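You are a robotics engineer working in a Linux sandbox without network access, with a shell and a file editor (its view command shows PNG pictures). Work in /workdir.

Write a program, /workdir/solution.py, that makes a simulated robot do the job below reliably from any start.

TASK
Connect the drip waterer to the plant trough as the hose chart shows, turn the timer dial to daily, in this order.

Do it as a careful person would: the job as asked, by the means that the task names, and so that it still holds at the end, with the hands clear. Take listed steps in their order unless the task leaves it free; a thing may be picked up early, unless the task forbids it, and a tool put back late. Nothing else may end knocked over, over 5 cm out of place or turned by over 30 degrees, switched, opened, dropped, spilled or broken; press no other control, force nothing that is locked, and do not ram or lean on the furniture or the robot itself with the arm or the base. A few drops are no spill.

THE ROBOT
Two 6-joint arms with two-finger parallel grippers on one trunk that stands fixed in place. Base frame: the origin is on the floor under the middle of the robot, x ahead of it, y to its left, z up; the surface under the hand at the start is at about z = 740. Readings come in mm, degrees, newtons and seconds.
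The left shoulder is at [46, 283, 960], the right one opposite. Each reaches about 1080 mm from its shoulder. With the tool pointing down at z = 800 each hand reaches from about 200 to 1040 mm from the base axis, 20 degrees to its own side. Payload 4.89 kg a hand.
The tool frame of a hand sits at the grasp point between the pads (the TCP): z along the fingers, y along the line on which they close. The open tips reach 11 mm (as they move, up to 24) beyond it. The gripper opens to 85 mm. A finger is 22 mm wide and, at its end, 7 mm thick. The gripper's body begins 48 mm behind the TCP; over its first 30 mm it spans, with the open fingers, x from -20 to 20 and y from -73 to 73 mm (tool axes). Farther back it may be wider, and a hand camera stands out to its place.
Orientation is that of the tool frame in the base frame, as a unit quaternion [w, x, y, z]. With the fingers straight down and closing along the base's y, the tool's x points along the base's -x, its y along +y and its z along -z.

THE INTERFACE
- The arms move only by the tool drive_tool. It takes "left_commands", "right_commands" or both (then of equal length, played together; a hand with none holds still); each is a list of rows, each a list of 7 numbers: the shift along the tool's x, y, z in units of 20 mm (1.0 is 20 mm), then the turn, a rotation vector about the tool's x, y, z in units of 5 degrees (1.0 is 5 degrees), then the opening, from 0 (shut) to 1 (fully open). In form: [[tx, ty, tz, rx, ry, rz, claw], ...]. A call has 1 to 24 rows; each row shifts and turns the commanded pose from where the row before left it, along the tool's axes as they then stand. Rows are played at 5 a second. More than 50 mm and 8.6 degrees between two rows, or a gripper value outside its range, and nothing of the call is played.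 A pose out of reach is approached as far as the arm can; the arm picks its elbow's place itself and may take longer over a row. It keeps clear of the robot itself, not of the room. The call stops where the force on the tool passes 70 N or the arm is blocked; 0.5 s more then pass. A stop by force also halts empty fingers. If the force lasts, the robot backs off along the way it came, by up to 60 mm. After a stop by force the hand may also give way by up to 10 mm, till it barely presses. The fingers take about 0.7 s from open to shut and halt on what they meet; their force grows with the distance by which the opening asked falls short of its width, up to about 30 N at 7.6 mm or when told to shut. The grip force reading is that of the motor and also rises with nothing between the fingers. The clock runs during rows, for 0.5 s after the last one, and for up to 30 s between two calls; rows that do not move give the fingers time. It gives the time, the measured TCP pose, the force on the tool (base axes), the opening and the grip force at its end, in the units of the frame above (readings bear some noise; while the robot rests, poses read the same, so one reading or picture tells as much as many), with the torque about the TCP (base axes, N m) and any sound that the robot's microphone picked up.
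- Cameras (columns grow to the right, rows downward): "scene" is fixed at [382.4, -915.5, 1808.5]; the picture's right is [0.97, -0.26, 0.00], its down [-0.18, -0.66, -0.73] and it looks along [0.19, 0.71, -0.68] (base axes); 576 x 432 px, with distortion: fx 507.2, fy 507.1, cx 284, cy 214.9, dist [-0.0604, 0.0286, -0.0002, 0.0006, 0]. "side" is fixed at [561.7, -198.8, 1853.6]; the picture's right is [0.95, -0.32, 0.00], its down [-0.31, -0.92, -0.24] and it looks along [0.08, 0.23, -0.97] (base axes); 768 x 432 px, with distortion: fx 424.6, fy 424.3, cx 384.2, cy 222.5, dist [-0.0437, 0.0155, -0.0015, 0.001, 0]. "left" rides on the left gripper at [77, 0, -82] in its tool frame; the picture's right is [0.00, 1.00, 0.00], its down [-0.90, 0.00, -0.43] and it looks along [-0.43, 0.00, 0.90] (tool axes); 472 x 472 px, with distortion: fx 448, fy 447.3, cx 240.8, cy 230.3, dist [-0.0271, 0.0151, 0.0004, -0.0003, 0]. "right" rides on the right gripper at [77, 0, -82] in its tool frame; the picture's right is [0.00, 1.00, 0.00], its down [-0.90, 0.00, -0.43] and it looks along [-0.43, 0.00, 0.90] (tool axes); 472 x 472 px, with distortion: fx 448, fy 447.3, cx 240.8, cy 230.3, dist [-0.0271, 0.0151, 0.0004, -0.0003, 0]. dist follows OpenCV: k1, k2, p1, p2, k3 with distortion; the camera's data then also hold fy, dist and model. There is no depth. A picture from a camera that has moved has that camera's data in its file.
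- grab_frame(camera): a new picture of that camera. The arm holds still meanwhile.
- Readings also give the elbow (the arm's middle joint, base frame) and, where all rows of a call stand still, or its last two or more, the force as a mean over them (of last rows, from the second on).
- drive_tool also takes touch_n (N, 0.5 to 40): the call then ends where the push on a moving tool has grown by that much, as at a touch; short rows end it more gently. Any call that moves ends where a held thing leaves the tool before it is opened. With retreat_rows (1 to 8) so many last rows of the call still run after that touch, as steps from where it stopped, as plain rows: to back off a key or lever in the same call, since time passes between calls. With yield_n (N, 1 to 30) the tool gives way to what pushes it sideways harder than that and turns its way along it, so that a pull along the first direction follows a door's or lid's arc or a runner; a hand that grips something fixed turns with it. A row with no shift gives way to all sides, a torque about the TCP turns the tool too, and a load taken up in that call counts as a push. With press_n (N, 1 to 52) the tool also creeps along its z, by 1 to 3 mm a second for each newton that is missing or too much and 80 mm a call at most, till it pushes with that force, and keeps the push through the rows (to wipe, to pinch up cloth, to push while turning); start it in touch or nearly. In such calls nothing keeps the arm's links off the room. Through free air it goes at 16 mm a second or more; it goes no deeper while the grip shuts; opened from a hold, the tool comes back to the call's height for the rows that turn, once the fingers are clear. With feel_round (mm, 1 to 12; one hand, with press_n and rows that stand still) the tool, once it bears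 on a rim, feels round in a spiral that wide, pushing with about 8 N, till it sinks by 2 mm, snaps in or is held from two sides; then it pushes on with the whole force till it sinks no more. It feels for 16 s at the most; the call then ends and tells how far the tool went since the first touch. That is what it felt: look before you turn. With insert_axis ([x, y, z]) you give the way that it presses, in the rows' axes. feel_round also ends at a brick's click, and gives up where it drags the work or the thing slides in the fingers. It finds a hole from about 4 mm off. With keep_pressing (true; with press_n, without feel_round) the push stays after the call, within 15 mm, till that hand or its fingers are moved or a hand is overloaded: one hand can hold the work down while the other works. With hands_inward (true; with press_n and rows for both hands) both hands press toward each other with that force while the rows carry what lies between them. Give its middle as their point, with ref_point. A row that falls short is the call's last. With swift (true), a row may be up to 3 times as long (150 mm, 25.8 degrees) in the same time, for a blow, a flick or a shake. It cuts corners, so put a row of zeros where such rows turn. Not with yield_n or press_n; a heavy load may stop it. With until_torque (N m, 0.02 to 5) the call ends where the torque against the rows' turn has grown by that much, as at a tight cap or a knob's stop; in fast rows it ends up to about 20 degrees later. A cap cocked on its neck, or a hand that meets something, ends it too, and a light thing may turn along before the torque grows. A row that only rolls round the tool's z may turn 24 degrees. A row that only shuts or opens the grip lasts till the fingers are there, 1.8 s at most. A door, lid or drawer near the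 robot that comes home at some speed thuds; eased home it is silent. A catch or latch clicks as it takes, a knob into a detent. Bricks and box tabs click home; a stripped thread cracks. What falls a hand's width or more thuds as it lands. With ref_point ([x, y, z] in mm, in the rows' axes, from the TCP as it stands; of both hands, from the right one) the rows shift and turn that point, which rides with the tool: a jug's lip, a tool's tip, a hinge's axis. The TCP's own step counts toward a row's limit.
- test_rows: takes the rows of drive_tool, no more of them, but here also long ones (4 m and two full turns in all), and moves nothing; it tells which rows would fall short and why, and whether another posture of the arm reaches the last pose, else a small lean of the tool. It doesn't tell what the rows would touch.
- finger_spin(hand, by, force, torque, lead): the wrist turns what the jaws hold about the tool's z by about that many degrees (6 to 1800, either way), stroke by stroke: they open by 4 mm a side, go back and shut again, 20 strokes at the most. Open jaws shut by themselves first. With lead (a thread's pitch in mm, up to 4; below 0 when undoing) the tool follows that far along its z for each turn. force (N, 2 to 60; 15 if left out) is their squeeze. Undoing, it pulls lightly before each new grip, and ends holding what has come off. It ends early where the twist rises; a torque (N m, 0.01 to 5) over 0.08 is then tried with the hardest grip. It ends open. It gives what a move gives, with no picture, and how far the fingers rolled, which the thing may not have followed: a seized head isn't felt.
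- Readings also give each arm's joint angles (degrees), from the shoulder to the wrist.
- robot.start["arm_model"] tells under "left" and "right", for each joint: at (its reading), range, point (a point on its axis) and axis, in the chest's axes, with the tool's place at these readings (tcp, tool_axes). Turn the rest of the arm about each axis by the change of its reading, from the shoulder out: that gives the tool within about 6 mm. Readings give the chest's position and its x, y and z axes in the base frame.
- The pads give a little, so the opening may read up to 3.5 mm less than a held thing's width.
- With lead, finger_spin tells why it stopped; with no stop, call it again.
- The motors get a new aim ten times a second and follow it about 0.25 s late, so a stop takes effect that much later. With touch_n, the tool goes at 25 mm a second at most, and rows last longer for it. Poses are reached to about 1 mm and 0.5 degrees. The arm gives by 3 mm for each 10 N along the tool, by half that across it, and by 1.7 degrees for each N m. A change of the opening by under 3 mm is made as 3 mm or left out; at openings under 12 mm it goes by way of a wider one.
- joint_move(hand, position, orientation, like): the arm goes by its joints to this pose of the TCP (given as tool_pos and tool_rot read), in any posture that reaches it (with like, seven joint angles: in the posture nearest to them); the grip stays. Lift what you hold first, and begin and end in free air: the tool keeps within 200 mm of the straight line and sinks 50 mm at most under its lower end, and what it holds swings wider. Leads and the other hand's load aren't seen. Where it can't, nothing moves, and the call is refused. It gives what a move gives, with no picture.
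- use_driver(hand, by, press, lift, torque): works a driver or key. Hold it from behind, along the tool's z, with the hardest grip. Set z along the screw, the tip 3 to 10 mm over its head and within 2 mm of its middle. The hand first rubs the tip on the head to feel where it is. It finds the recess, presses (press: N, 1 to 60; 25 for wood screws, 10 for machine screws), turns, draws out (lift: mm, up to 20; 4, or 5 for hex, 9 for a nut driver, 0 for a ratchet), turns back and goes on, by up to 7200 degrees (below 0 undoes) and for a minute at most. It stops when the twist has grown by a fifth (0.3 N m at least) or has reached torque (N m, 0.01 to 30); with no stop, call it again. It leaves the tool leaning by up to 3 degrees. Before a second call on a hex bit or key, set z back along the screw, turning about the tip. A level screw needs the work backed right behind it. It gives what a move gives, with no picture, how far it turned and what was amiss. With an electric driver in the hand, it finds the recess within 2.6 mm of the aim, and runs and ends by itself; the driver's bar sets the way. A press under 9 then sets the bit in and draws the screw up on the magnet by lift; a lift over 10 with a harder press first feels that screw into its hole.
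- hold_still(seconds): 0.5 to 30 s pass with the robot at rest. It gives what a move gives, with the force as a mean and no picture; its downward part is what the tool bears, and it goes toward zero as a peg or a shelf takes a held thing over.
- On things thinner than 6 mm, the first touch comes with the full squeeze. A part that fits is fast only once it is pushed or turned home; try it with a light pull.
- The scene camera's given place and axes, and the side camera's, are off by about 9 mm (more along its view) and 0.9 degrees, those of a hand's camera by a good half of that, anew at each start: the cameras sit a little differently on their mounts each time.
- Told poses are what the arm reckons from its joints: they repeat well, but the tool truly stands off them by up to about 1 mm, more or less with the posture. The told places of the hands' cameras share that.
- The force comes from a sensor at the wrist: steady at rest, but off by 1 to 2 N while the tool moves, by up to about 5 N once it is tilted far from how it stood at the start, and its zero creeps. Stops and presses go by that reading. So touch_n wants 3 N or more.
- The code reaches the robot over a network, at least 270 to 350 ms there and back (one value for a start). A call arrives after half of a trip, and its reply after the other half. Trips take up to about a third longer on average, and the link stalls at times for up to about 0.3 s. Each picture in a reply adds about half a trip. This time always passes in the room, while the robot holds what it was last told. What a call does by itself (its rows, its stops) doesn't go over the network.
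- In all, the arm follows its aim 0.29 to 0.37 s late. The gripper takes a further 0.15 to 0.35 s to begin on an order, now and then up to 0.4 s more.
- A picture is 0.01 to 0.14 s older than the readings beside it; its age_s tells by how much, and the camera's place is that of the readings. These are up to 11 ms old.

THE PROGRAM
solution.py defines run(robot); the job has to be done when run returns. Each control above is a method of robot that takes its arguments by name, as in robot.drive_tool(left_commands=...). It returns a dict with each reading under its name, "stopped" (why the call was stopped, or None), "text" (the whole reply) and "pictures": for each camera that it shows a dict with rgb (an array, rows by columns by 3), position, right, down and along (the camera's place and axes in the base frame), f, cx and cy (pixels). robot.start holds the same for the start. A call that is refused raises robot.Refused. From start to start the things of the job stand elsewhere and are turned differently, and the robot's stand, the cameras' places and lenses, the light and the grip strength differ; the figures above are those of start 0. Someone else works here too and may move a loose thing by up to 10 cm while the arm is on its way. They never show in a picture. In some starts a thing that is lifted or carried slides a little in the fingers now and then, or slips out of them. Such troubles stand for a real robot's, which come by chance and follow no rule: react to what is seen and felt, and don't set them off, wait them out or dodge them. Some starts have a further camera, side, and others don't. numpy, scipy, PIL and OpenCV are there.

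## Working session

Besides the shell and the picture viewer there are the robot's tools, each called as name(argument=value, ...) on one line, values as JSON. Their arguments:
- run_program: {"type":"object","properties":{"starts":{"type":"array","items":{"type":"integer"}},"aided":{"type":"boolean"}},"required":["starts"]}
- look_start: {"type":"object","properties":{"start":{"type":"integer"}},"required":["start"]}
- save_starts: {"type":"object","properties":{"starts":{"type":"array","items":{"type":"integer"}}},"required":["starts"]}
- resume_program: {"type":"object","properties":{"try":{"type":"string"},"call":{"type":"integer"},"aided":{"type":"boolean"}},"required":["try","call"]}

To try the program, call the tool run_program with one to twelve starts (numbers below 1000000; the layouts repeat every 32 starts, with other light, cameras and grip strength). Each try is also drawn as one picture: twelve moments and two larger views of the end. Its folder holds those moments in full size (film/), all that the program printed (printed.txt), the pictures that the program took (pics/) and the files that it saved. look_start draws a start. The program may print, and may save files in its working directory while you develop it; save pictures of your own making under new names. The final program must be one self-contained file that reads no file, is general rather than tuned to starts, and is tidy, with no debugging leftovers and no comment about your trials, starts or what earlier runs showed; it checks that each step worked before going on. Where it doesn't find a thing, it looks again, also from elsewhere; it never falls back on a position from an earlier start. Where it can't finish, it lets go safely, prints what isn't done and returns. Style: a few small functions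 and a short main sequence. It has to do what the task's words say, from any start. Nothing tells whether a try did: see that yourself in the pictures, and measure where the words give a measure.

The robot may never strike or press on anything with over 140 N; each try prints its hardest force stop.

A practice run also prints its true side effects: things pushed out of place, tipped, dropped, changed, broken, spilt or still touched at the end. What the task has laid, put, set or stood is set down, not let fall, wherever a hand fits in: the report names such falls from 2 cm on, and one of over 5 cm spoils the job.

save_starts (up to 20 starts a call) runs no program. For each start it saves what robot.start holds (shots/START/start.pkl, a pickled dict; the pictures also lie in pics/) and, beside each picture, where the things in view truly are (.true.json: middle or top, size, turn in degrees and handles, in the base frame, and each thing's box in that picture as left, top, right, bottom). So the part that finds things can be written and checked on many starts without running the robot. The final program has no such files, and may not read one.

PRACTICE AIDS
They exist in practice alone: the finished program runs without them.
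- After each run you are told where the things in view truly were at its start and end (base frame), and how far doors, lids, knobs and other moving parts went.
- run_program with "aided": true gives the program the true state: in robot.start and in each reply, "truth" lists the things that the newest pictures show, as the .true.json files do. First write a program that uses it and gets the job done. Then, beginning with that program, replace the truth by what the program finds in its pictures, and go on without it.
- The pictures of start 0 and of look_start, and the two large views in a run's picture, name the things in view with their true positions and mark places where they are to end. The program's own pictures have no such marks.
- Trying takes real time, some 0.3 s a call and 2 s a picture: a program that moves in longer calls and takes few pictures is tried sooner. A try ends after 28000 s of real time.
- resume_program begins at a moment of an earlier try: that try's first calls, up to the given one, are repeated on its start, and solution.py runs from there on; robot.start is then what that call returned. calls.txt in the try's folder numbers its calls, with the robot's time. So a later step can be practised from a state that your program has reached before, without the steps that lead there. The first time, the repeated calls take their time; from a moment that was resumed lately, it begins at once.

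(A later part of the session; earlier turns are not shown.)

run_program(starts=[4096,4097,4098,4101,4102,4103,4105,4106,4107,4110,4121,4122])

```text
start 4096: the program ran to its end; ended at 608 s after 276 calls; force stops 0; side effects: none; picture: runs/040_start4096/film.png
truly, at the start (base frame, mm): yellow hose middle [582.0, 15.0, 744.0]; yellow connector middle [582.0, 304.0, 747.0], turned -6.0 degrees; yellow connector middle [581.0, -273.0, 747.0], turned -7.0 degrees; red hose middle [502.0, -22.0, 744.0]; red connector middle [513.0, 266.0, 747.0], turned -7.0 degrees; red connector middle [492.0, -310.0, 747.0], turned -9.0 degrees; blue hose middle [636.0, -65.0, 744.0]; blue connector middle [604.0, 221.0, 747.0], turned 0.0 degrees; blue connector middle [669.0, -352.0, 747.0], turned -3.0 degrees; timer dial middle [709.0, 201.0, 879.0], turned to 0.0 degrees (shut 0.0, open 180.0); plant trough middle [713.0, -109.0, 815.0], turned -85.0 degrees; drip waterer middle [723.0, 177.0, 805.0], turned -89.0 degrees
truly, at the end (base frame, mm): yellow hose middle [562.0, 9.0, 763.0]; yellow connector middle [655.0, 237.0, 778.0], turned -129.0 degrees; yellow connector middle [654.0, -208.0, 778.0], turned 85.0 degrees; red hose middle [505.0, 83.0, 758.0]; red connector middle [656.0, 176.0, 778.0], turned 125.0 degrees; red connector middle [639.0, -19.0, 778.0], turned 81.0 degrees; blue hose middle [515.0, -24.0, 755.0]; blue connector middle [658.0, 114.0, 778.0], turned -105.0 degrees; blue connector middle [646.0, -114.0, 778.0], turned -101.0 degrees; timer dial middle [709.0, 201.0, 879.0], turned to 90.2 degrees (shut 0.0, open 180.0); drip waterer middle [723.0, 177.0, 805.0], turned -89.0 degrees; plant trough middle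 [713.0, -109.0, 815.0], turned -85.0 degrees; hose chart middle [972.0, -34.0, 873.0], turned -84.0 degrees
truly, parts that move: timer dial turns from 0 (shut) to 180 (open) degrees: 0 at the start, 0 to 90.2 on the way, 90.2 at the end; kit box lid flap turns from 90 (shut) to 0 (open) degrees: 0 at the start, 0 to 0 on the way, 0 at the end; kit box left lid wing turns from 90 (shut) to 0 (open) degrees: 0 at the start, 0 to 0 on the way, 0 at the end; kit box lid turns from 90 (shut) to 0 (open) degrees: 0 at the start, 0 to 0 on the way, 0 at the end; kit box right lid wing turns from 90 (shut) to 0 (open) degrees: 0 at the start, 0 to 0 on the way, 0 at the end
Done: the three hoses are connected and the timer is at daily.

start 4097: the program ran to its end; ended at 489 s after 219 calls; force stops 0; side effects: none; picture: runs/040_start4097/film.png
truly, at the start (base frame, mm): yellow hose middle [572.0, 119.0, 744.0]; yellow connector middle [404.0, 354.0, 747.0], turned 26.0 degrees; yellow connector middle [726.0, -126.0, 747.0], turned 11.0 degrees; red hose middle [547.0, 19.0, 744.0]; red connector middle [335.0, 214.0, 747.0], turned 40.0 degrees; red connector middle [759.0, -178.0, 747.0], turned 32.0 degrees; blue hose middle [610.0, 63.0, 753.0]; blue connector middle [368.0, 220.0, 747.0], turned -127.0 degrees; blue connector middle [845.0, -102.0, 747.0], turned 52.0 degrees; timer dial middle [571.0, 307.0, 879.0], turned to 0.0 degrees (shut 0.0, open 180.0); drip waterer middle [598.0, 307.0, 805.0], turned -27.0 degrees
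truly, at the end (base frame, mm): yellow hose middle [602.0, 46.0, 759.0]; yellow connector middle [513.0, 277.0, 778.0], turned -72.0 degrees; yellow connector middle [827.0, -22.0, 778.0], turned 107.0 degrees; red hose middle [572.0, 73.0, 765.0]; red connector middle [568.0, 249.0, 778.0], turned -47.0 degrees; red connector middle [687.0, 104.0, 778.0], turned -85.0 degrees; blue hose middle [634.0, 7.0, 759.0]; blue connector middle [623.0, 220.0, 778.0], turned 154.0 degrees; blue connector middle [757.0, 41.0, 778.0], turned -175.0 degrees; timer dial middle [571.0, 307.0, 879.0], turned to 89.7 degrees (shut 0.0, open 180.0); drip waterer middle [598.0, 308.0, 805.0], turned -27.0 degrees; hose chart middle [843.0, 408.0, 873.0], turned -48.0 degrees; plant trough middle [801.0, 91.0, 815.0], turned -42.0 degrees
truly, parts that move: timer dial turns from 0 (shut) to 180 (open) degrees: 0 at the start, 0 to 89.7 on the way, 89.7 at the end; kit box lid flap turns from 90 (shut) to 0 (open) degrees: 0 at the start, 0 to 0 on the way, 0 at the end; kit box left lid wing turns from 90 (shut) to 0 (open) degrees: 0 at the start, 0 to 0 on the way, 0 at the end; kit box lid turns from 90 (shut) to 0 (open) degrees: 0 at the start, 0 to 0 on the way, 0 at the end; kit box right lid wing turns from 90 (shut) to 0 (open) degrees: 0 at the start, 0 to 0 on the way, 0 at the end
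Done: the three hoses are connected and the timer is at daily.

start 4098: the program ran to its end; ended at 460 s after 198 calls; force stops 0; side effects: none; picture: runs/040_start4098/film.png
truly, at the start (base frame, mm): yellow hose middle [418.0, -316.0, 745.0]; yellow connector middle [439.0, -30.0, 747.0], turned -6.0 degrees; yellow connector middle [369.0, -599.0, 748.0], turned 88.0 degrees; red hose middle [354.0, -463.0, 744.0]; red connector middle [336.0, -175.0, 747.0], turned -4.0 degrees; red connector middle [374.0, -751.0, 747.0], turned -4.0 degrees; blue hose middle [377.0, -343.0, 744.0]; blue connector middle [346.0, -56.0, 747.0], turned -2.0 degrees; blue connector middle [420.0, -628.0, 747.0], turned -1.0 degrees; timer dial middle [551.0, -214.0, 879.0], turned to 0.0 degrees (shut 0.0, open 180.0); drip waterer middle [568.0, -235.0, 805.0], turned -80.0 degrees
truly, at the end (base frame, mm): yellow hose middle [400.0, -413.0, 757.0]; yellow connector middle [492.0, -186.0, 778.0], turned -129.0 degrees; yellow connector middle [508.0, -619.0, 778.0], turned 89.0 degrees; red hose middle [357.0, -343.0, 758.0]; red connector middle [503.0, -246.0, 778.0], turned 117.0 degrees; red connector middle [499.0, -429.0, 778.0], turned -28.0 degrees; blue hose middle [371.0, -445.0, 757.0]; blue connector middle [514.0, -307.0, 778.0], turned 101.0 degrees; blue connector middle [503.0, -524.0, 778.0], turned 91.0 degrees; timer dial middle [551.0, -213.0, 879.0], turned to 89.7 degrees (shut 0.0, open 180.0); drip waterer middle [568.0, -235.0, 805.0], turned -80.0 degrees; hose chart middle [791.0, -343.0, 873.0], turned -91.0 degrees; plant trough middle [570.0, -521.0, 815.0], turned -87.0 degrees
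truly, parts that move: timer dial turns from 0 (shut) to 180 (open) degrees: 0 at the start, 0 to 89.7 on the way, 89.7 at the end; kit box lid flap turns from 90 (shut) to 0 (open) degrees: 0 at the start, 0 to 0 on the way, 0 at the end; kit box lid turns from 90 (shut) to 0 (open) degrees: 0 at the start, 0 to 0 on the way, 0 at the end; kit box right lid wing turns from 90 (shut) to 0 (open) degrees: 0 at the start, 0 to 0 on the way, 0 at the end
Done: the three hoses are connected and the timer is at daily.

start 4101: the program ran to its end; ended at 528 s after 232 calls; force stops 0; side effects: none; picture: runs/040_start4101/film.png
truly, at the start (base frame, mm): yellow hose middle [717.0, 44.0, 744.0]; yellow connector middle [472.0, 197.0, 747.0], turned 52.0 degrees; yellow connector middle [962.0, -108.0, 747.0], turned 51.0 degrees; red hose middle [583.0, 2.0, 744.0]; red connector middle [372.0, 199.0, 747.0], turned 42.0 degrees; red connector middle [794.0, -195.0, 747.0], turned 40.0 degrees; blue hose middle [680.0, 146.0, 744.0]; blue connector middle [461.0, 334.0, 747.0], turned 43.0 degrees; blue connector middle [899.0, -41.0, 747.0], turned 40.0 degrees; timer dial middle [620.0, 339.0, 879.0], turned to 0.0 degrees (shut 0.0, open 180.0); drip waterer middle [647.0, 332.0, 805.0], turned -43.0 degrees
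truly, at the end (base frame, mm): yellow hose middle [666.0, 111.0, 757.0]; yellow connector middle [556.0, 325.0, 778.0], turned -135.0 degrees; yellow connector middle [893.0, 43.0, 778.0], turned 134.0 degrees; red hose middle [587.0, 114.0, 757.0]; red connector middle [601.0, 284.0, 778.0], turned -66.0 degrees; red connector middle [745.0, 161.0, 778.0], turned 135.0 degrees; blue hose middle [643.0, 64.0, 758.0]; blue connector middle [647.0, 242.0, 778.0], turned -105.0 degrees; blue connector middle [819.0, 102.0, 778.0], turned -26.0 degrees; timer dial middle [620.0, 339.0, 879.0], turned to 89.9 degrees (shut 0.0, open 180.0); drip waterer middle [647.0, 332.0, 805.0], turned -43.0 degrees; hose chart middle [944.0, 354.0, 873.0], turned -42.0 degrees; plant trough middle [860.0, 154.0, 815.0], turned -39.0 degrees
truly, parts that move: timer dial turns from 0 (shut) to 180 (open) degrees: 0 at the start, 0 to 89.9 on the way, 89.9 at the end; kit box lid flap turns from 90 (shut) to 0 (open) degrees: 0 at the start, 0 to 0 on the way, 0 at the end; kit box left lid wing turns from 90 (shut) to 0 (open) degrees: 0 at the start, 0 to 0 on the way, 0 at the end; kit box lid turns from 90 (shut) to 0 (open) degrees: 0 at the start, 0 to 0 on the way, 0 at the end; kit box right lid wing turns from 90 (shut) to 0 (open) degrees: 0 at the start, 0 to 0 on the way, 0 at the end
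Done: the three hoses are connected and the timer is at daily.

start 4102: the program ran to its end; ended at 452 s after 201 calls; force stops 0; side effects: none; picture: runs/040_start4102/film.png
truly, at the start (base frame, mm): yellow hose middle [718.0, -139.0, 744.0]; yellow connector middle [511.0, 62.0, 747.0], turned 39.0 degrees; yellow connector middle [925.0, -340.0, 747.0], turned 39.0 degrees; red hose middle [592.0, -111.0, 744.0]; red connector middle [408.0, 111.0, 747.0], turned 35.0 degrees; red connector middle [777.0, -332.0, 747.0], turned 33.0 degrees; blue hose middle [689.0, -32.0, 744.0]; blue connector middle [484.0, 171.0, 747.0], turned 39.0 degrees; blue connector middle [894.0, -235.0, 747.0], turned 36.0 degrees; timer dial middle [656.0, 182.0, 879.0], turned to 0.0 degrees (shut 0.0, open 180.0); drip waterer middle [683.0, 185.0, 805.0], turned -23.0 degrees
truly, at the end (base frame, mm): yellow hose middle [687.0, -71.0, 756.0]; yellow connector middle [600.0, 149.0, 778.0], turned -132.0 degrees; yellow connector middle [917.0, -123.0, 778.0], turned 119.0 degrees; red hose middle [636.0, -33.0, 760.0]; red connector middle [657.0, 124.0, 778.0], turned -63.0 degrees; red connector middle [805.0, 30.0, 778.0], turned -37.0 degrees; blue hose middle [702.0, -89.0, 758.0]; blue connector middle [714.0, 99.0, 778.0], turned -66.0 degrees; blue connector middle [861.0, -47.0, 778.0], turned -55.0 degrees; timer dial middle [656.0, 183.0, 879.0], turned to 89.7 degrees (shut 0.0, open 180.0); drip waterer middle [683.0, 185.0, 805.0], turned -24.0 degrees; hose chart middle [1004.0, 192.0, 873.0], turned -44.0 degrees; plant trough middle [914.0, -7.0, 815.0], turned -54.0 degrees
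truly, parts that move: timer dial turns from 0 (shut) to 180 (open) degrees: 0 at the start, 0 to 89.7 on the way, 89.7 at the end; kit box lid flap turns from 90 (shut) to 0 (open) degrees: 0 at the start, 0 to 0 on the way, 0 at the end; kit box left lid wing turns from 90 (shut) to 0 (open) degrees: 0 at the start, 0 to 0 on the way, 0 at the end; kit box lid turns from 90 (shut) to 0 (open) degrees: 0 at the start, 0 to 0 on the way, 0 at the end; kit box right lid wing turns from 90 (shut) to 0 (open) degrees: 0 at the start, 0 to 0 on the way, 0 at the end
Done: the three hoses are connected and the timer is at daily.

start 4103: the program ran to its end; ended at 659 s after 307 calls; force stops 0; side effects: none; picture: runs/040_start4103/film.png
truly, at the start (base frame, mm): yellow hose middle [573.0, 103.0, 744.0]; yellow connector middle [360.0, 295.0, 747.0], turned 31.0 degrees; yellow connector middle [782.0, -92.0, 747.0], turned 35.0 degrees; red hose middle [627.0, 7.0, 745.0]; red connector middle [490.0, 258.0, 748.0], turned 101.0 degrees; red connector middle [798.0, -226.0, 747.0], turned 23.0 degrees; blue hose middle [769.0, 77.0, 744.0]; blue connector middle [588.0, 301.0, 747.0], turned 33.0 degrees; blue connector middle [951.0, -147.0, 747.0], turned 30.0 degrees; timer dial middle [683.0, 337.0, 879.0], turned to 0.0 degrees (shut 0.0, open 180.0)
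truly, at the end (base frame, mm): yellow hose middle [709.0, 114.0, 767.0]; yellow connector middle [618.0, 332.0, 778.0], turned 167.0 degrees; yellow connector middle [945.0, 37.0, 778.0], turned 14.0 degrees; red hose middle [695.0, 115.0, 762.0]; red connector middle [657.0, 285.0, 778.0], turned -129.0 degrees; red connector middle [820.0, 178.0, 778.0], turned -39.0 degrees; blue hose middle [698.0, 67.0, 755.0]; blue connector middle [697.0, 237.0, 778.0], turned -82.0 degrees; blue connector middle [882.0, 106.0, 778.0], turned 27.0 degrees; timer dial middle [683.0, 337.0, 879.0], turned to 89.7 degrees (shut 0.0, open 180.0); drip waterer middle [709.0, 327.0, 805.0], turned -50.0 degrees; hose chart middle [987.0, 351.0, 873.0], turned -45.0 degrees; plant trough middle [932.0, 151.0, 815.0], turned -48.0 degrees
truly, parts that move: timer dial turns from 0 (shut) to 180 (open) degrees: 0 at the start, 0 to 89.7 on the way, 89.7 at the end; kit box lid flap turns from 90 (shut) to 0 (open) degrees: 0 at the start, 0 to 0 on the way, 0 at the end; kit box right lid wing turns from 90 (shut) to 0 (open) degrees: 0 at the start, 0 to 0 on the way, 0 at the end; kit box lid turns from 90 (shut) to 0 (open) degrees: 0 at the start, 0 to 0 on the way, 0 at the end; kit box left lid wing turns from 90 (shut) to 0 (open) degrees: 0 at the start, 0 to 0 on the way, 0 at the end
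Done: the three hoses are connected and the timer is at daily.

start 4105: the program ran to its end; ended at 574 s after 267 calls; force stops 0; side effects: none; picture: runs/040_start4105/film.png
truly, at the start (base frame, mm): yellow hose middle [614.0, -22.0, 745.0]; yellow connector middle [414.0, 185.0, 747.0], turned 38.0 degrees; yellow connector middle [791.0, -247.0, 748.0], turned 121.0 degrees; red hose middle [764.0, -168.0, 744.0]; red connector middle [520.0, -15.0, 747.0], turned 52.0 degrees; red connector middle [1009.0, -321.0, 747.0], turned 48.0 degrees; blue hose middle [637.0, 22.0, 744.0]; blue connector middle [444.0, 237.0, 747.0], turned 33.0 degrees; blue connector middle [838.0, -185.0, 747.0], turned 29.0 degrees; timer dial middle [672.0, 182.0, 879.0], turned to 0.0 degrees (shut 0.0, open 180.0)
truly, at the end (base frame, mm): yellow hose middle [672.0, -75.0, 762.0]; yellow connector middle [609.0, 164.0, 778.0], turned -161.0 degrees; yellow connector middle [888.0, -187.0, 778.0], turned 80.0 degrees; red hose middle [644.0, -79.0, 761.0]; red connector middle [658.0, 125.0, 778.0], turned -126.0 degrees; red connector middle [774.0, -36.0, 778.0], turned -30.0 degrees; blue hose middle [669.0, -108.0, 758.0]; blue connector middle [705.0, 87.0, 778.0], turned 177.0 degrees; blue connector middle [832.0, -111.0, 778.0], turned 116.0 degrees; timer dial middle [672.0, 182.0, 879.0], turned to 90.2 degrees (shut 0.0, open 180.0); drip waterer middle [699.0, 177.0, 805.0], turned -39.0 degrees; hose chart middle [952.0, 226.0, 873.0], turned -49.0 degrees; plant trough middle [885.0, -71.0, 815.0], turned -53.0 degrees
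truly, parts that move: timer dial turns from 0 (shut) to 180 (open) degrees: 0 at the start, 0 to 90.2 on the way, 90.2 at the end; kit box lid flap turns from 90 (shut) to 0 (open) degrees: 0 at the start, 0 to 0 on the way, 0 at the end; kit box left lid wing turns from 90 (shut) to 0 (open) degrees: 0 at the start, 0 to 0 on the way, 0 at the end; kit box lid turns from 90 (shut) to 0 (open) degrees: 0 at the start, 0 to 0 on the way, 0 at the end; kit box right lid wing turns from 90 (shut) to 0 (open) degrees: 0 at the start, 0 to 0 on the way, 0 at the end
Trying again: stopped in row 10 (right hand): the force on the tool changed by as much as was asked; the commanded pose now lies on the row's line, as far along as the tool got.
Trying again: stopped in row 6 (right hand): the force on the tool changed by as much as was asked; the commanded pose now lies on the row's line, as far along as the tool got.
Done: the three hoses are connected and the timer is at daily.

start 4106: the program ran to its end; ended at 468 s after 213 calls; force stops 0; side effects: none; picture: runs/040_start4106/film.png
truly, at the start (base frame, mm): yellow hose middle [616.0, -56.0, 744.0]; yellow connector middle [669.0, 227.0, 747.0], turned -17.0 degrees; yellow connector middle [563.0, -340.0, 747.0], turned -17.0 degrees; red hose middle [526.0, 36.0, 745.0]; red connector middle [537.0, 324.0, 747.0], turned -162.0 degrees; red connector middle [497.0, -251.0, 747.0], turned -45.0 degrees; blue hose middle [512.0, 113.0, 747.0]; blue connector middle [447.0, 393.0, 748.0], turned -167.0 degrees; blue connector middle [552.0, -172.0, 748.0], turned 72.0 degrees; timer dial middle [739.0, 249.0, 879.0], turned to 0.0 degrees (shut 0.0, open 180.0); drip waterer middle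 [752.0, 225.0, 805.0], turned -90.0 degrees; plant trough middle [704.0, -68.0, 815.0], turned -95.0 degrees
truly, at the end (base frame, mm): yellow hose middle [561.0, 74.0, 761.0]; yellow connector middle [686.0, 286.0, 778.0], turned 92.0 degrees; yellow connector middle [629.0, -157.0, 778.0], turned 84.0 degrees; red hose middle [537.0, 88.0, 759.0]; red connector middle [685.0, 225.0, 778.0], turned -157.0 degrees; red connector middle [647.0, 32.0, 778.0], turned 85.0 degrees; blue hose middle [537.0, 99.0, 761.0]; blue connector middle [685.0, 163.0, 778.0], turned 91.0 degrees; blue connector middle [638.0, -62.0, 778.0], turned -89.0 degrees; timer dial middle [739.0, 249.0, 879.0], turned to 90.2 degrees (shut 0.0, open 180.0); drip waterer middle [752.0, 225.0, 805.0], turned -90.0 degrees; hose chart middle [938.0, 47.0, 873.0], turned -91.0 degrees; plant trough middle [705.0, -68.0, 815.0], turned -95.0 degrees
truly, parts that move: timer dial turns from 0 (shut) to 180 (open) degrees: 0 at the start, 0 to 90.2 on the way, 90.2 at the end; kit box lid flap turns from 90 (shut) to 0 (open) degrees: 0 at the start, 0 to 0 on the way, 0 at the end; kit box left lid wing turns from 90 (shut) to 0 (open) degrees: 0 at the start, 0 to 0 on the way, 0 at the end; kit box lid turns from 90 (shut) to 0 (open) degrees: 0 at the start, 0 to 0 on the way, 0 at the end; kit box right lid wing turns from 90 (shut) to 0 (open) degrees: 0 at the start, 0 to 0 on the way, 0 at the end
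Done: the three hoses are connected and the timer is at daily.

start 4107: the program ran to its end; ended at 508 s after 229 calls; force stops 0; side effects: none; picture: runs/040_start4107/film.png
truly, at the start (base frame, mm): yellow hose middle [582.0, -22.0, 744.0]; yellow connector middle [380.0, 183.0, 747.0], turned 38.0 degrees; yellow connector middle [785.0, -228.0, 747.0], turned 38.0 degrees; red hose middle [515.0, -50.0, 744.0]; red connector middle [315.0, 157.0, 747.0], turned 39.0 degrees; red connector middle [715.0, -258.0, 747.0], turned 37.0 degrees; blue hose middle [700.0, -12.0, 744.0]; blue connector middle [514.0, 209.0, 747.0], turned 34.0 degrees; blue connector middle [886.0, -232.0, 747.0], turned 31.0 degrees; timer dial middle [648.0, 233.0, 879.0], turned to 0.0 degrees (shut 0.0, open 180.0); drip waterer middle [674.0, 224.0, 805.0], turned -48.0 degrees
truly, at the end (base frame, mm): yellow hose middle [630.0, -2.0, 762.0]; yellow connector middle [583.0, 226.0, 778.0], turned -121.0 degrees; yellow connector middle [854.0, -110.0, 778.0], turned 71.0 degrees; red hose middle [626.0, 9.0, 759.0]; red connector middle [624.0, 180.0, 778.0], turned -55.0 degrees; red connector middle [763.0, 56.0, 778.0], turned 118.0 degrees; blue hose middle [648.0, -56.0, 758.0]; blue connector middle [666.0, 134.0, 778.0], turned -161.0 degrees; blue connector middle [808.0, -27.0, 778.0], turned 93.0 degrees; timer dial middle [648.0, 233.0, 879.0], turned to 90.2 degrees (shut 0.0, open 180.0); drip waterer middle [674.0, 224.0, 805.0], turned -48.0 degrees; hose chart middle [925.0, 260.0, 873.0], turned -46.0 degrees; plant trough middle [867.0, 5.0, 815.0], turned -61.0 degrees
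truly, parts that move: timer dial turns from 0 (shut) to 180 (open) degrees: 0 at the start, 0 to 90.2 on the way, 90.2 at the end; kit box lid flap turns from 90 (shut) to 0 (open) degrees: 0 at the start, 0 to 0 on the way, 0 at the end; kit box left lid wing turns from 90 (shut) to 0 (open) degrees: 0 at the start, 0 to 0 on the way, 0 at the end; kit box lid turns from 90 (shut) to 0 (open) degrees: 0 at the start, 0 to 0 on the way, 0 at the end; kit box right lid wing turns from 90 (shut) to 0 (open) degrees: 0 at the start, 0 to 0 on the way, 0 at the end
Done: the three hoses are connected and the timer is at daily.

start 4110: the program ran to its end; ended at 463 s after 215 calls; force stops 0; side effects: none; picture: runs/040_start4110/film.png
truly, at the start (base frame, mm): yellow hose middle [751.0, -120.0, 745.0]; yellow connector middle [520.0, 48.0, 747.0], turned -134.0 degrees; yellow connector middle [1002.0, -259.0, 747.0], turned 55.0 degrees; red hose middle [612.0, -120.0, 744.0]; red connector middle [434.0, 107.0, 747.0], turned 34.0 degrees; red connector middle [791.0, -346.0, 747.0], turned 31.0 degrees; blue hose middle [648.0, 3.0, 744.0]; blue connector middle [442.0, 204.0, 747.0], turned 36.0 degrees; blue connector middle [833.0, -217.0, 747.0], turned 11.0 degrees; timer dial middle [611.0, 194.0, 879.0], turned to 0.0 degrees (shut 0.0, open 180.0)
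truly, at the end (base frame, mm): yellow hose middle [638.0, -47.0, 758.0]; yellow connector middle [547.0, 182.0, 778.0], turned -123.0 degrees; yellow connector middle [855.0, -151.0, 778.0], turned 118.0 degrees; red hose middle [582.0, -57.0, 760.0]; red connector middle [590.0, 139.0, 778.0], turned -172.0 degrees; red connector middle [729.0, -10.0, 778.0], turned 15.0 degrees; blue hose middle [608.0, -79.0, 758.0]; blue connector middle [634.0, 95.0, 778.0], turned 159.0 degrees; blue connector middle [792.0, -81.0, 778.0], turned -137.0 degrees; timer dial middle [611.0, 194.0, 879.0], turned to 90.1 degrees (shut 0.0, open 180.0); drip waterer middle [637.0, 186.0, 805.0], turned -45.0 degrees; hose chart middle [889.0, 247.0, 873.0], turned -40.0 degrees; plant trough middle [842.0, -36.0, 815.0], turned -48.0 degrees
truly, parts that move: timer dial turns from 0 (shut) to 180 (open) degrees: 0 at the start, 0 to 90.1 on the way, 90.1 at the end; kit box lid flap turns from 90 (shut) to 0 (open) degrees: 0 at the start, 0 to 0 on the way, 0 at the end; kit box left lid wing turns from 90 (shut) to 0 (open) degrees: 0 at the start, 0 to 0 on the way, 0 at the end; kit box lid turns from 90 (shut) to 0 (open) degrees: 0 at the start, 0 to 0 on the way, 0 at the end; kit box right lid wing turns from 90 (shut) to 0 (open) degrees: 0 at the start, 0 to 0 on the way, 0 at the end
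Done: the three hoses are connected and the timer is at daily.

start 4121: the program ran to its end; ended at 511 s after 234 calls; force stops 0; side effects: none; picture: runs/040_start4121/film.png
truly, at the start (base frame, mm): yellow hose middle [430.0, -302.0, 744.0]; yellow connector middle [472.0, -16.0, 747.0], turned -19.0 degrees; yellow connector middle [389.0, -587.0, 747.0], turned -16.0 degrees; red hose middle [386.0, -361.0, 744.0]; red connector middle [431.0, -76.0, 747.0], turned -13.0 degrees; red connector middle [342.0, -646.0, 747.0], turned -16.0 degrees; blue hose middle [480.0, -449.0, 744.0]; blue connector middle [481.0, -161.0, 747.0], turned -12.0 degrees; blue connector middle [489.0, -737.0, 747.0], turned -9.0 degrees; timer dial middle [603.0, -207.0, 879.0], turned to 0.0 degrees (shut 0.0, open 180.0)
truly, at the end (base frame, mm): yellow hose middle [422.0, -389.0, 757.0]; yellow connector middle [546.0, -174.0, 778.0], turned -142.0 degrees; yellow connector middle [498.0, -604.0, 778.0], turned 80.0 degrees; red hose middle [385.0, -310.0, 758.0]; red connector middle [552.0, -235.0, 778.0], turned -126.0 degrees; red connector middle [502.0, -414.0, 778.0], turned 60.0 degrees; blue hose middle [413.0, -453.0, 758.0]; blue connector middle [557.0, -297.0, 778.0], turned 98.0 degrees; blue connector middle [500.0, -509.0, 778.0], turned 89.0 degrees; timer dial middle [603.0, -207.0, 879.0], turned to 90.2 degrees (shut 0.0, open 180.0); drip waterer middle [618.0, -229.0, 805.0], turned -85.0 degrees; hose chart middle [797.0, -375.0, 873.0], turned -89.0 degrees; plant trough middle [567.0, -511.0, 815.0], turned -91.0 degrees
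truly, parts that move: timer dial turns from 0 (shut) to 180 (open) degrees: 0 at the start, 0 to 90.2 on the way, 90.2 at the end; kit box lid flap turns from 90 (shut) to 0 (open) degrees: 0 at the start, 0 to 0 on the way, 0 at the end; kit box left lid wing turns from 90 (shut) to 0 (open) degrees: 0 at the start, 0 to 0 on the way, 0 at the end; kit box lid turns from 90 (shut) to 0 (open) degrees: 0 at the start, 0 to 0 on the way, 0 at the end; kit box right lid wing turns from 90 (shut) to 0 (open) degrees: 0 at the start, 0 to 0 on the way, 0 at the end; kit box back wall turns from 90 (shut) to 0 (open) degrees: -0 at the start, -0 to -0 on the way, -0 at the end; kit box right back ear turns from 90 (shut) to 0 (open) degrees: 0 at the start, 0 to 0 on the way, 0 at the end
Done: the three hoses are connected and the timer is at daily.

start 4122: the program ran to its end; ended at 598 s after 255 calls; force stops 0; side effects: none; picture: runs/040_start4122/film.png
truly, at the start (base frame, mm): yellow hose middle [406.0, -538.0, 744.0]; yellow connector middle [432.0, -251.0, 747.0], turned -11.0 degrees; yellow connector middle [381.0, -825.0, 747.0], turned -12.0 degrees; red hose middle [327.0, -415.0, 744.0]; red connector middle [348.0, -128.0, 747.0], turned -9.0 degrees; red connector middle [307.0, -703.0, 747.0], turned -11.0 degrees; blue hose middle [471.0, -386.0, 744.0]; blue connector middle [474.0, -97.0, 747.0], turned -7.0 degrees; blue connector middle [468.0, -674.0, 747.0], turned -10.0 degrees; timer dial middle [536.0, -266.0, 879.0], turned to 0.0 degrees (shut 0.0, open 180.0); plant trough middle [589.0, -567.0, 815.0], turned -98.0 degrees; drip waterer middle [550.0, -290.0, 805.0], turned -89.0 degrees
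truly, at the end (base frame, mm): yellow hose middle [386.0, -442.0, 757.0]; yellow connector middle [482.0, -230.0, 778.0], turned -137.0 degrees; yellow connector middle [510.0, -652.0, 778.0], turned 73.0 degrees; red hose middle [399.0, -431.0, 756.0]; red connector middle [483.0, -291.0, 778.0], turned -172.0 degrees; red connector middle [536.0, -464.0, 778.0], turned 82.0 degrees; blue hose middle [363.0, -460.0, 758.0]; blue connector middle [485.0, -354.0, 778.0], turned 145.0 degrees; blue connector middle [523.0, -558.0, 778.0], turned 87.0 degrees; timer dial middle [536.0, -266.0, 879.0], turned to 89.9 degrees (shut 0.0, open 180.0); drip waterer middle [550.0, -290.0, 805.0], turned -89.0 degrees; hose chart middle [790.0, -444.0, 873.0], turned -89.0 degrees; plant trough middle [589.0, -567.0, 815.0], turned -98.0 degrees
truly, parts that move: timer dial turns from 0 (shut) to 180 (open) degrees: 0 at the start, 0 to 89.9 on the way, 89.9 at the end; kit box lid flap turns from 90 (shut) to 0 (open) degrees: 0 at the start, 0 to 0 on the way, 0 at the end; kit box left lid wing turns from 90 (shut) to 0 (open) degrees: 0 at the start, 0 to 0 on the way, 0 at the end; kit box lid turns from 90 (shut) to 0 (open) degrees: 0 at the start, 0 to 0 on the way, 0 at the end; kit box right lid wing turns from 90 (shut) to 0 (open) degrees: 0 at the start, 0 to 0 on the way, 0 at the end
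Done: the three hoses are connected and the timer is at daily.
```

```bash
cd /workdir; ls runs/040_start4096/film | head -20; python3 - <<'EOF'
from PIL import Image, ImageDraw
import glob
fs=sorted(glob.glob('/workdir/runs/040_start*/film.png'))
W=Image.new('RGB',(4*533,3*400))
for i,f in enumerate(fs):
    im=Image.open(f).convert('RGB')
    last=sorted(glob.glob(f.replace('film.png','film/*')))
    c=im.crop((53,600,586,1000))
    ImageDraw.Draw(c).text((5,5),f.split('/')[-2],fill=(255,0,255))
    W.paste(c,((i%4)*533,(i//4)*400))
W.save('/workdir/view/a.png')
EOF
```

```text
00_0s.png
01_25s.png
02_60s.png
03_85s.png
04_113s.png
05_147s.png
06_201s.png
07_251s.png
08_314s.png
09_392s.png
10_514s.png
11_608s.png
```

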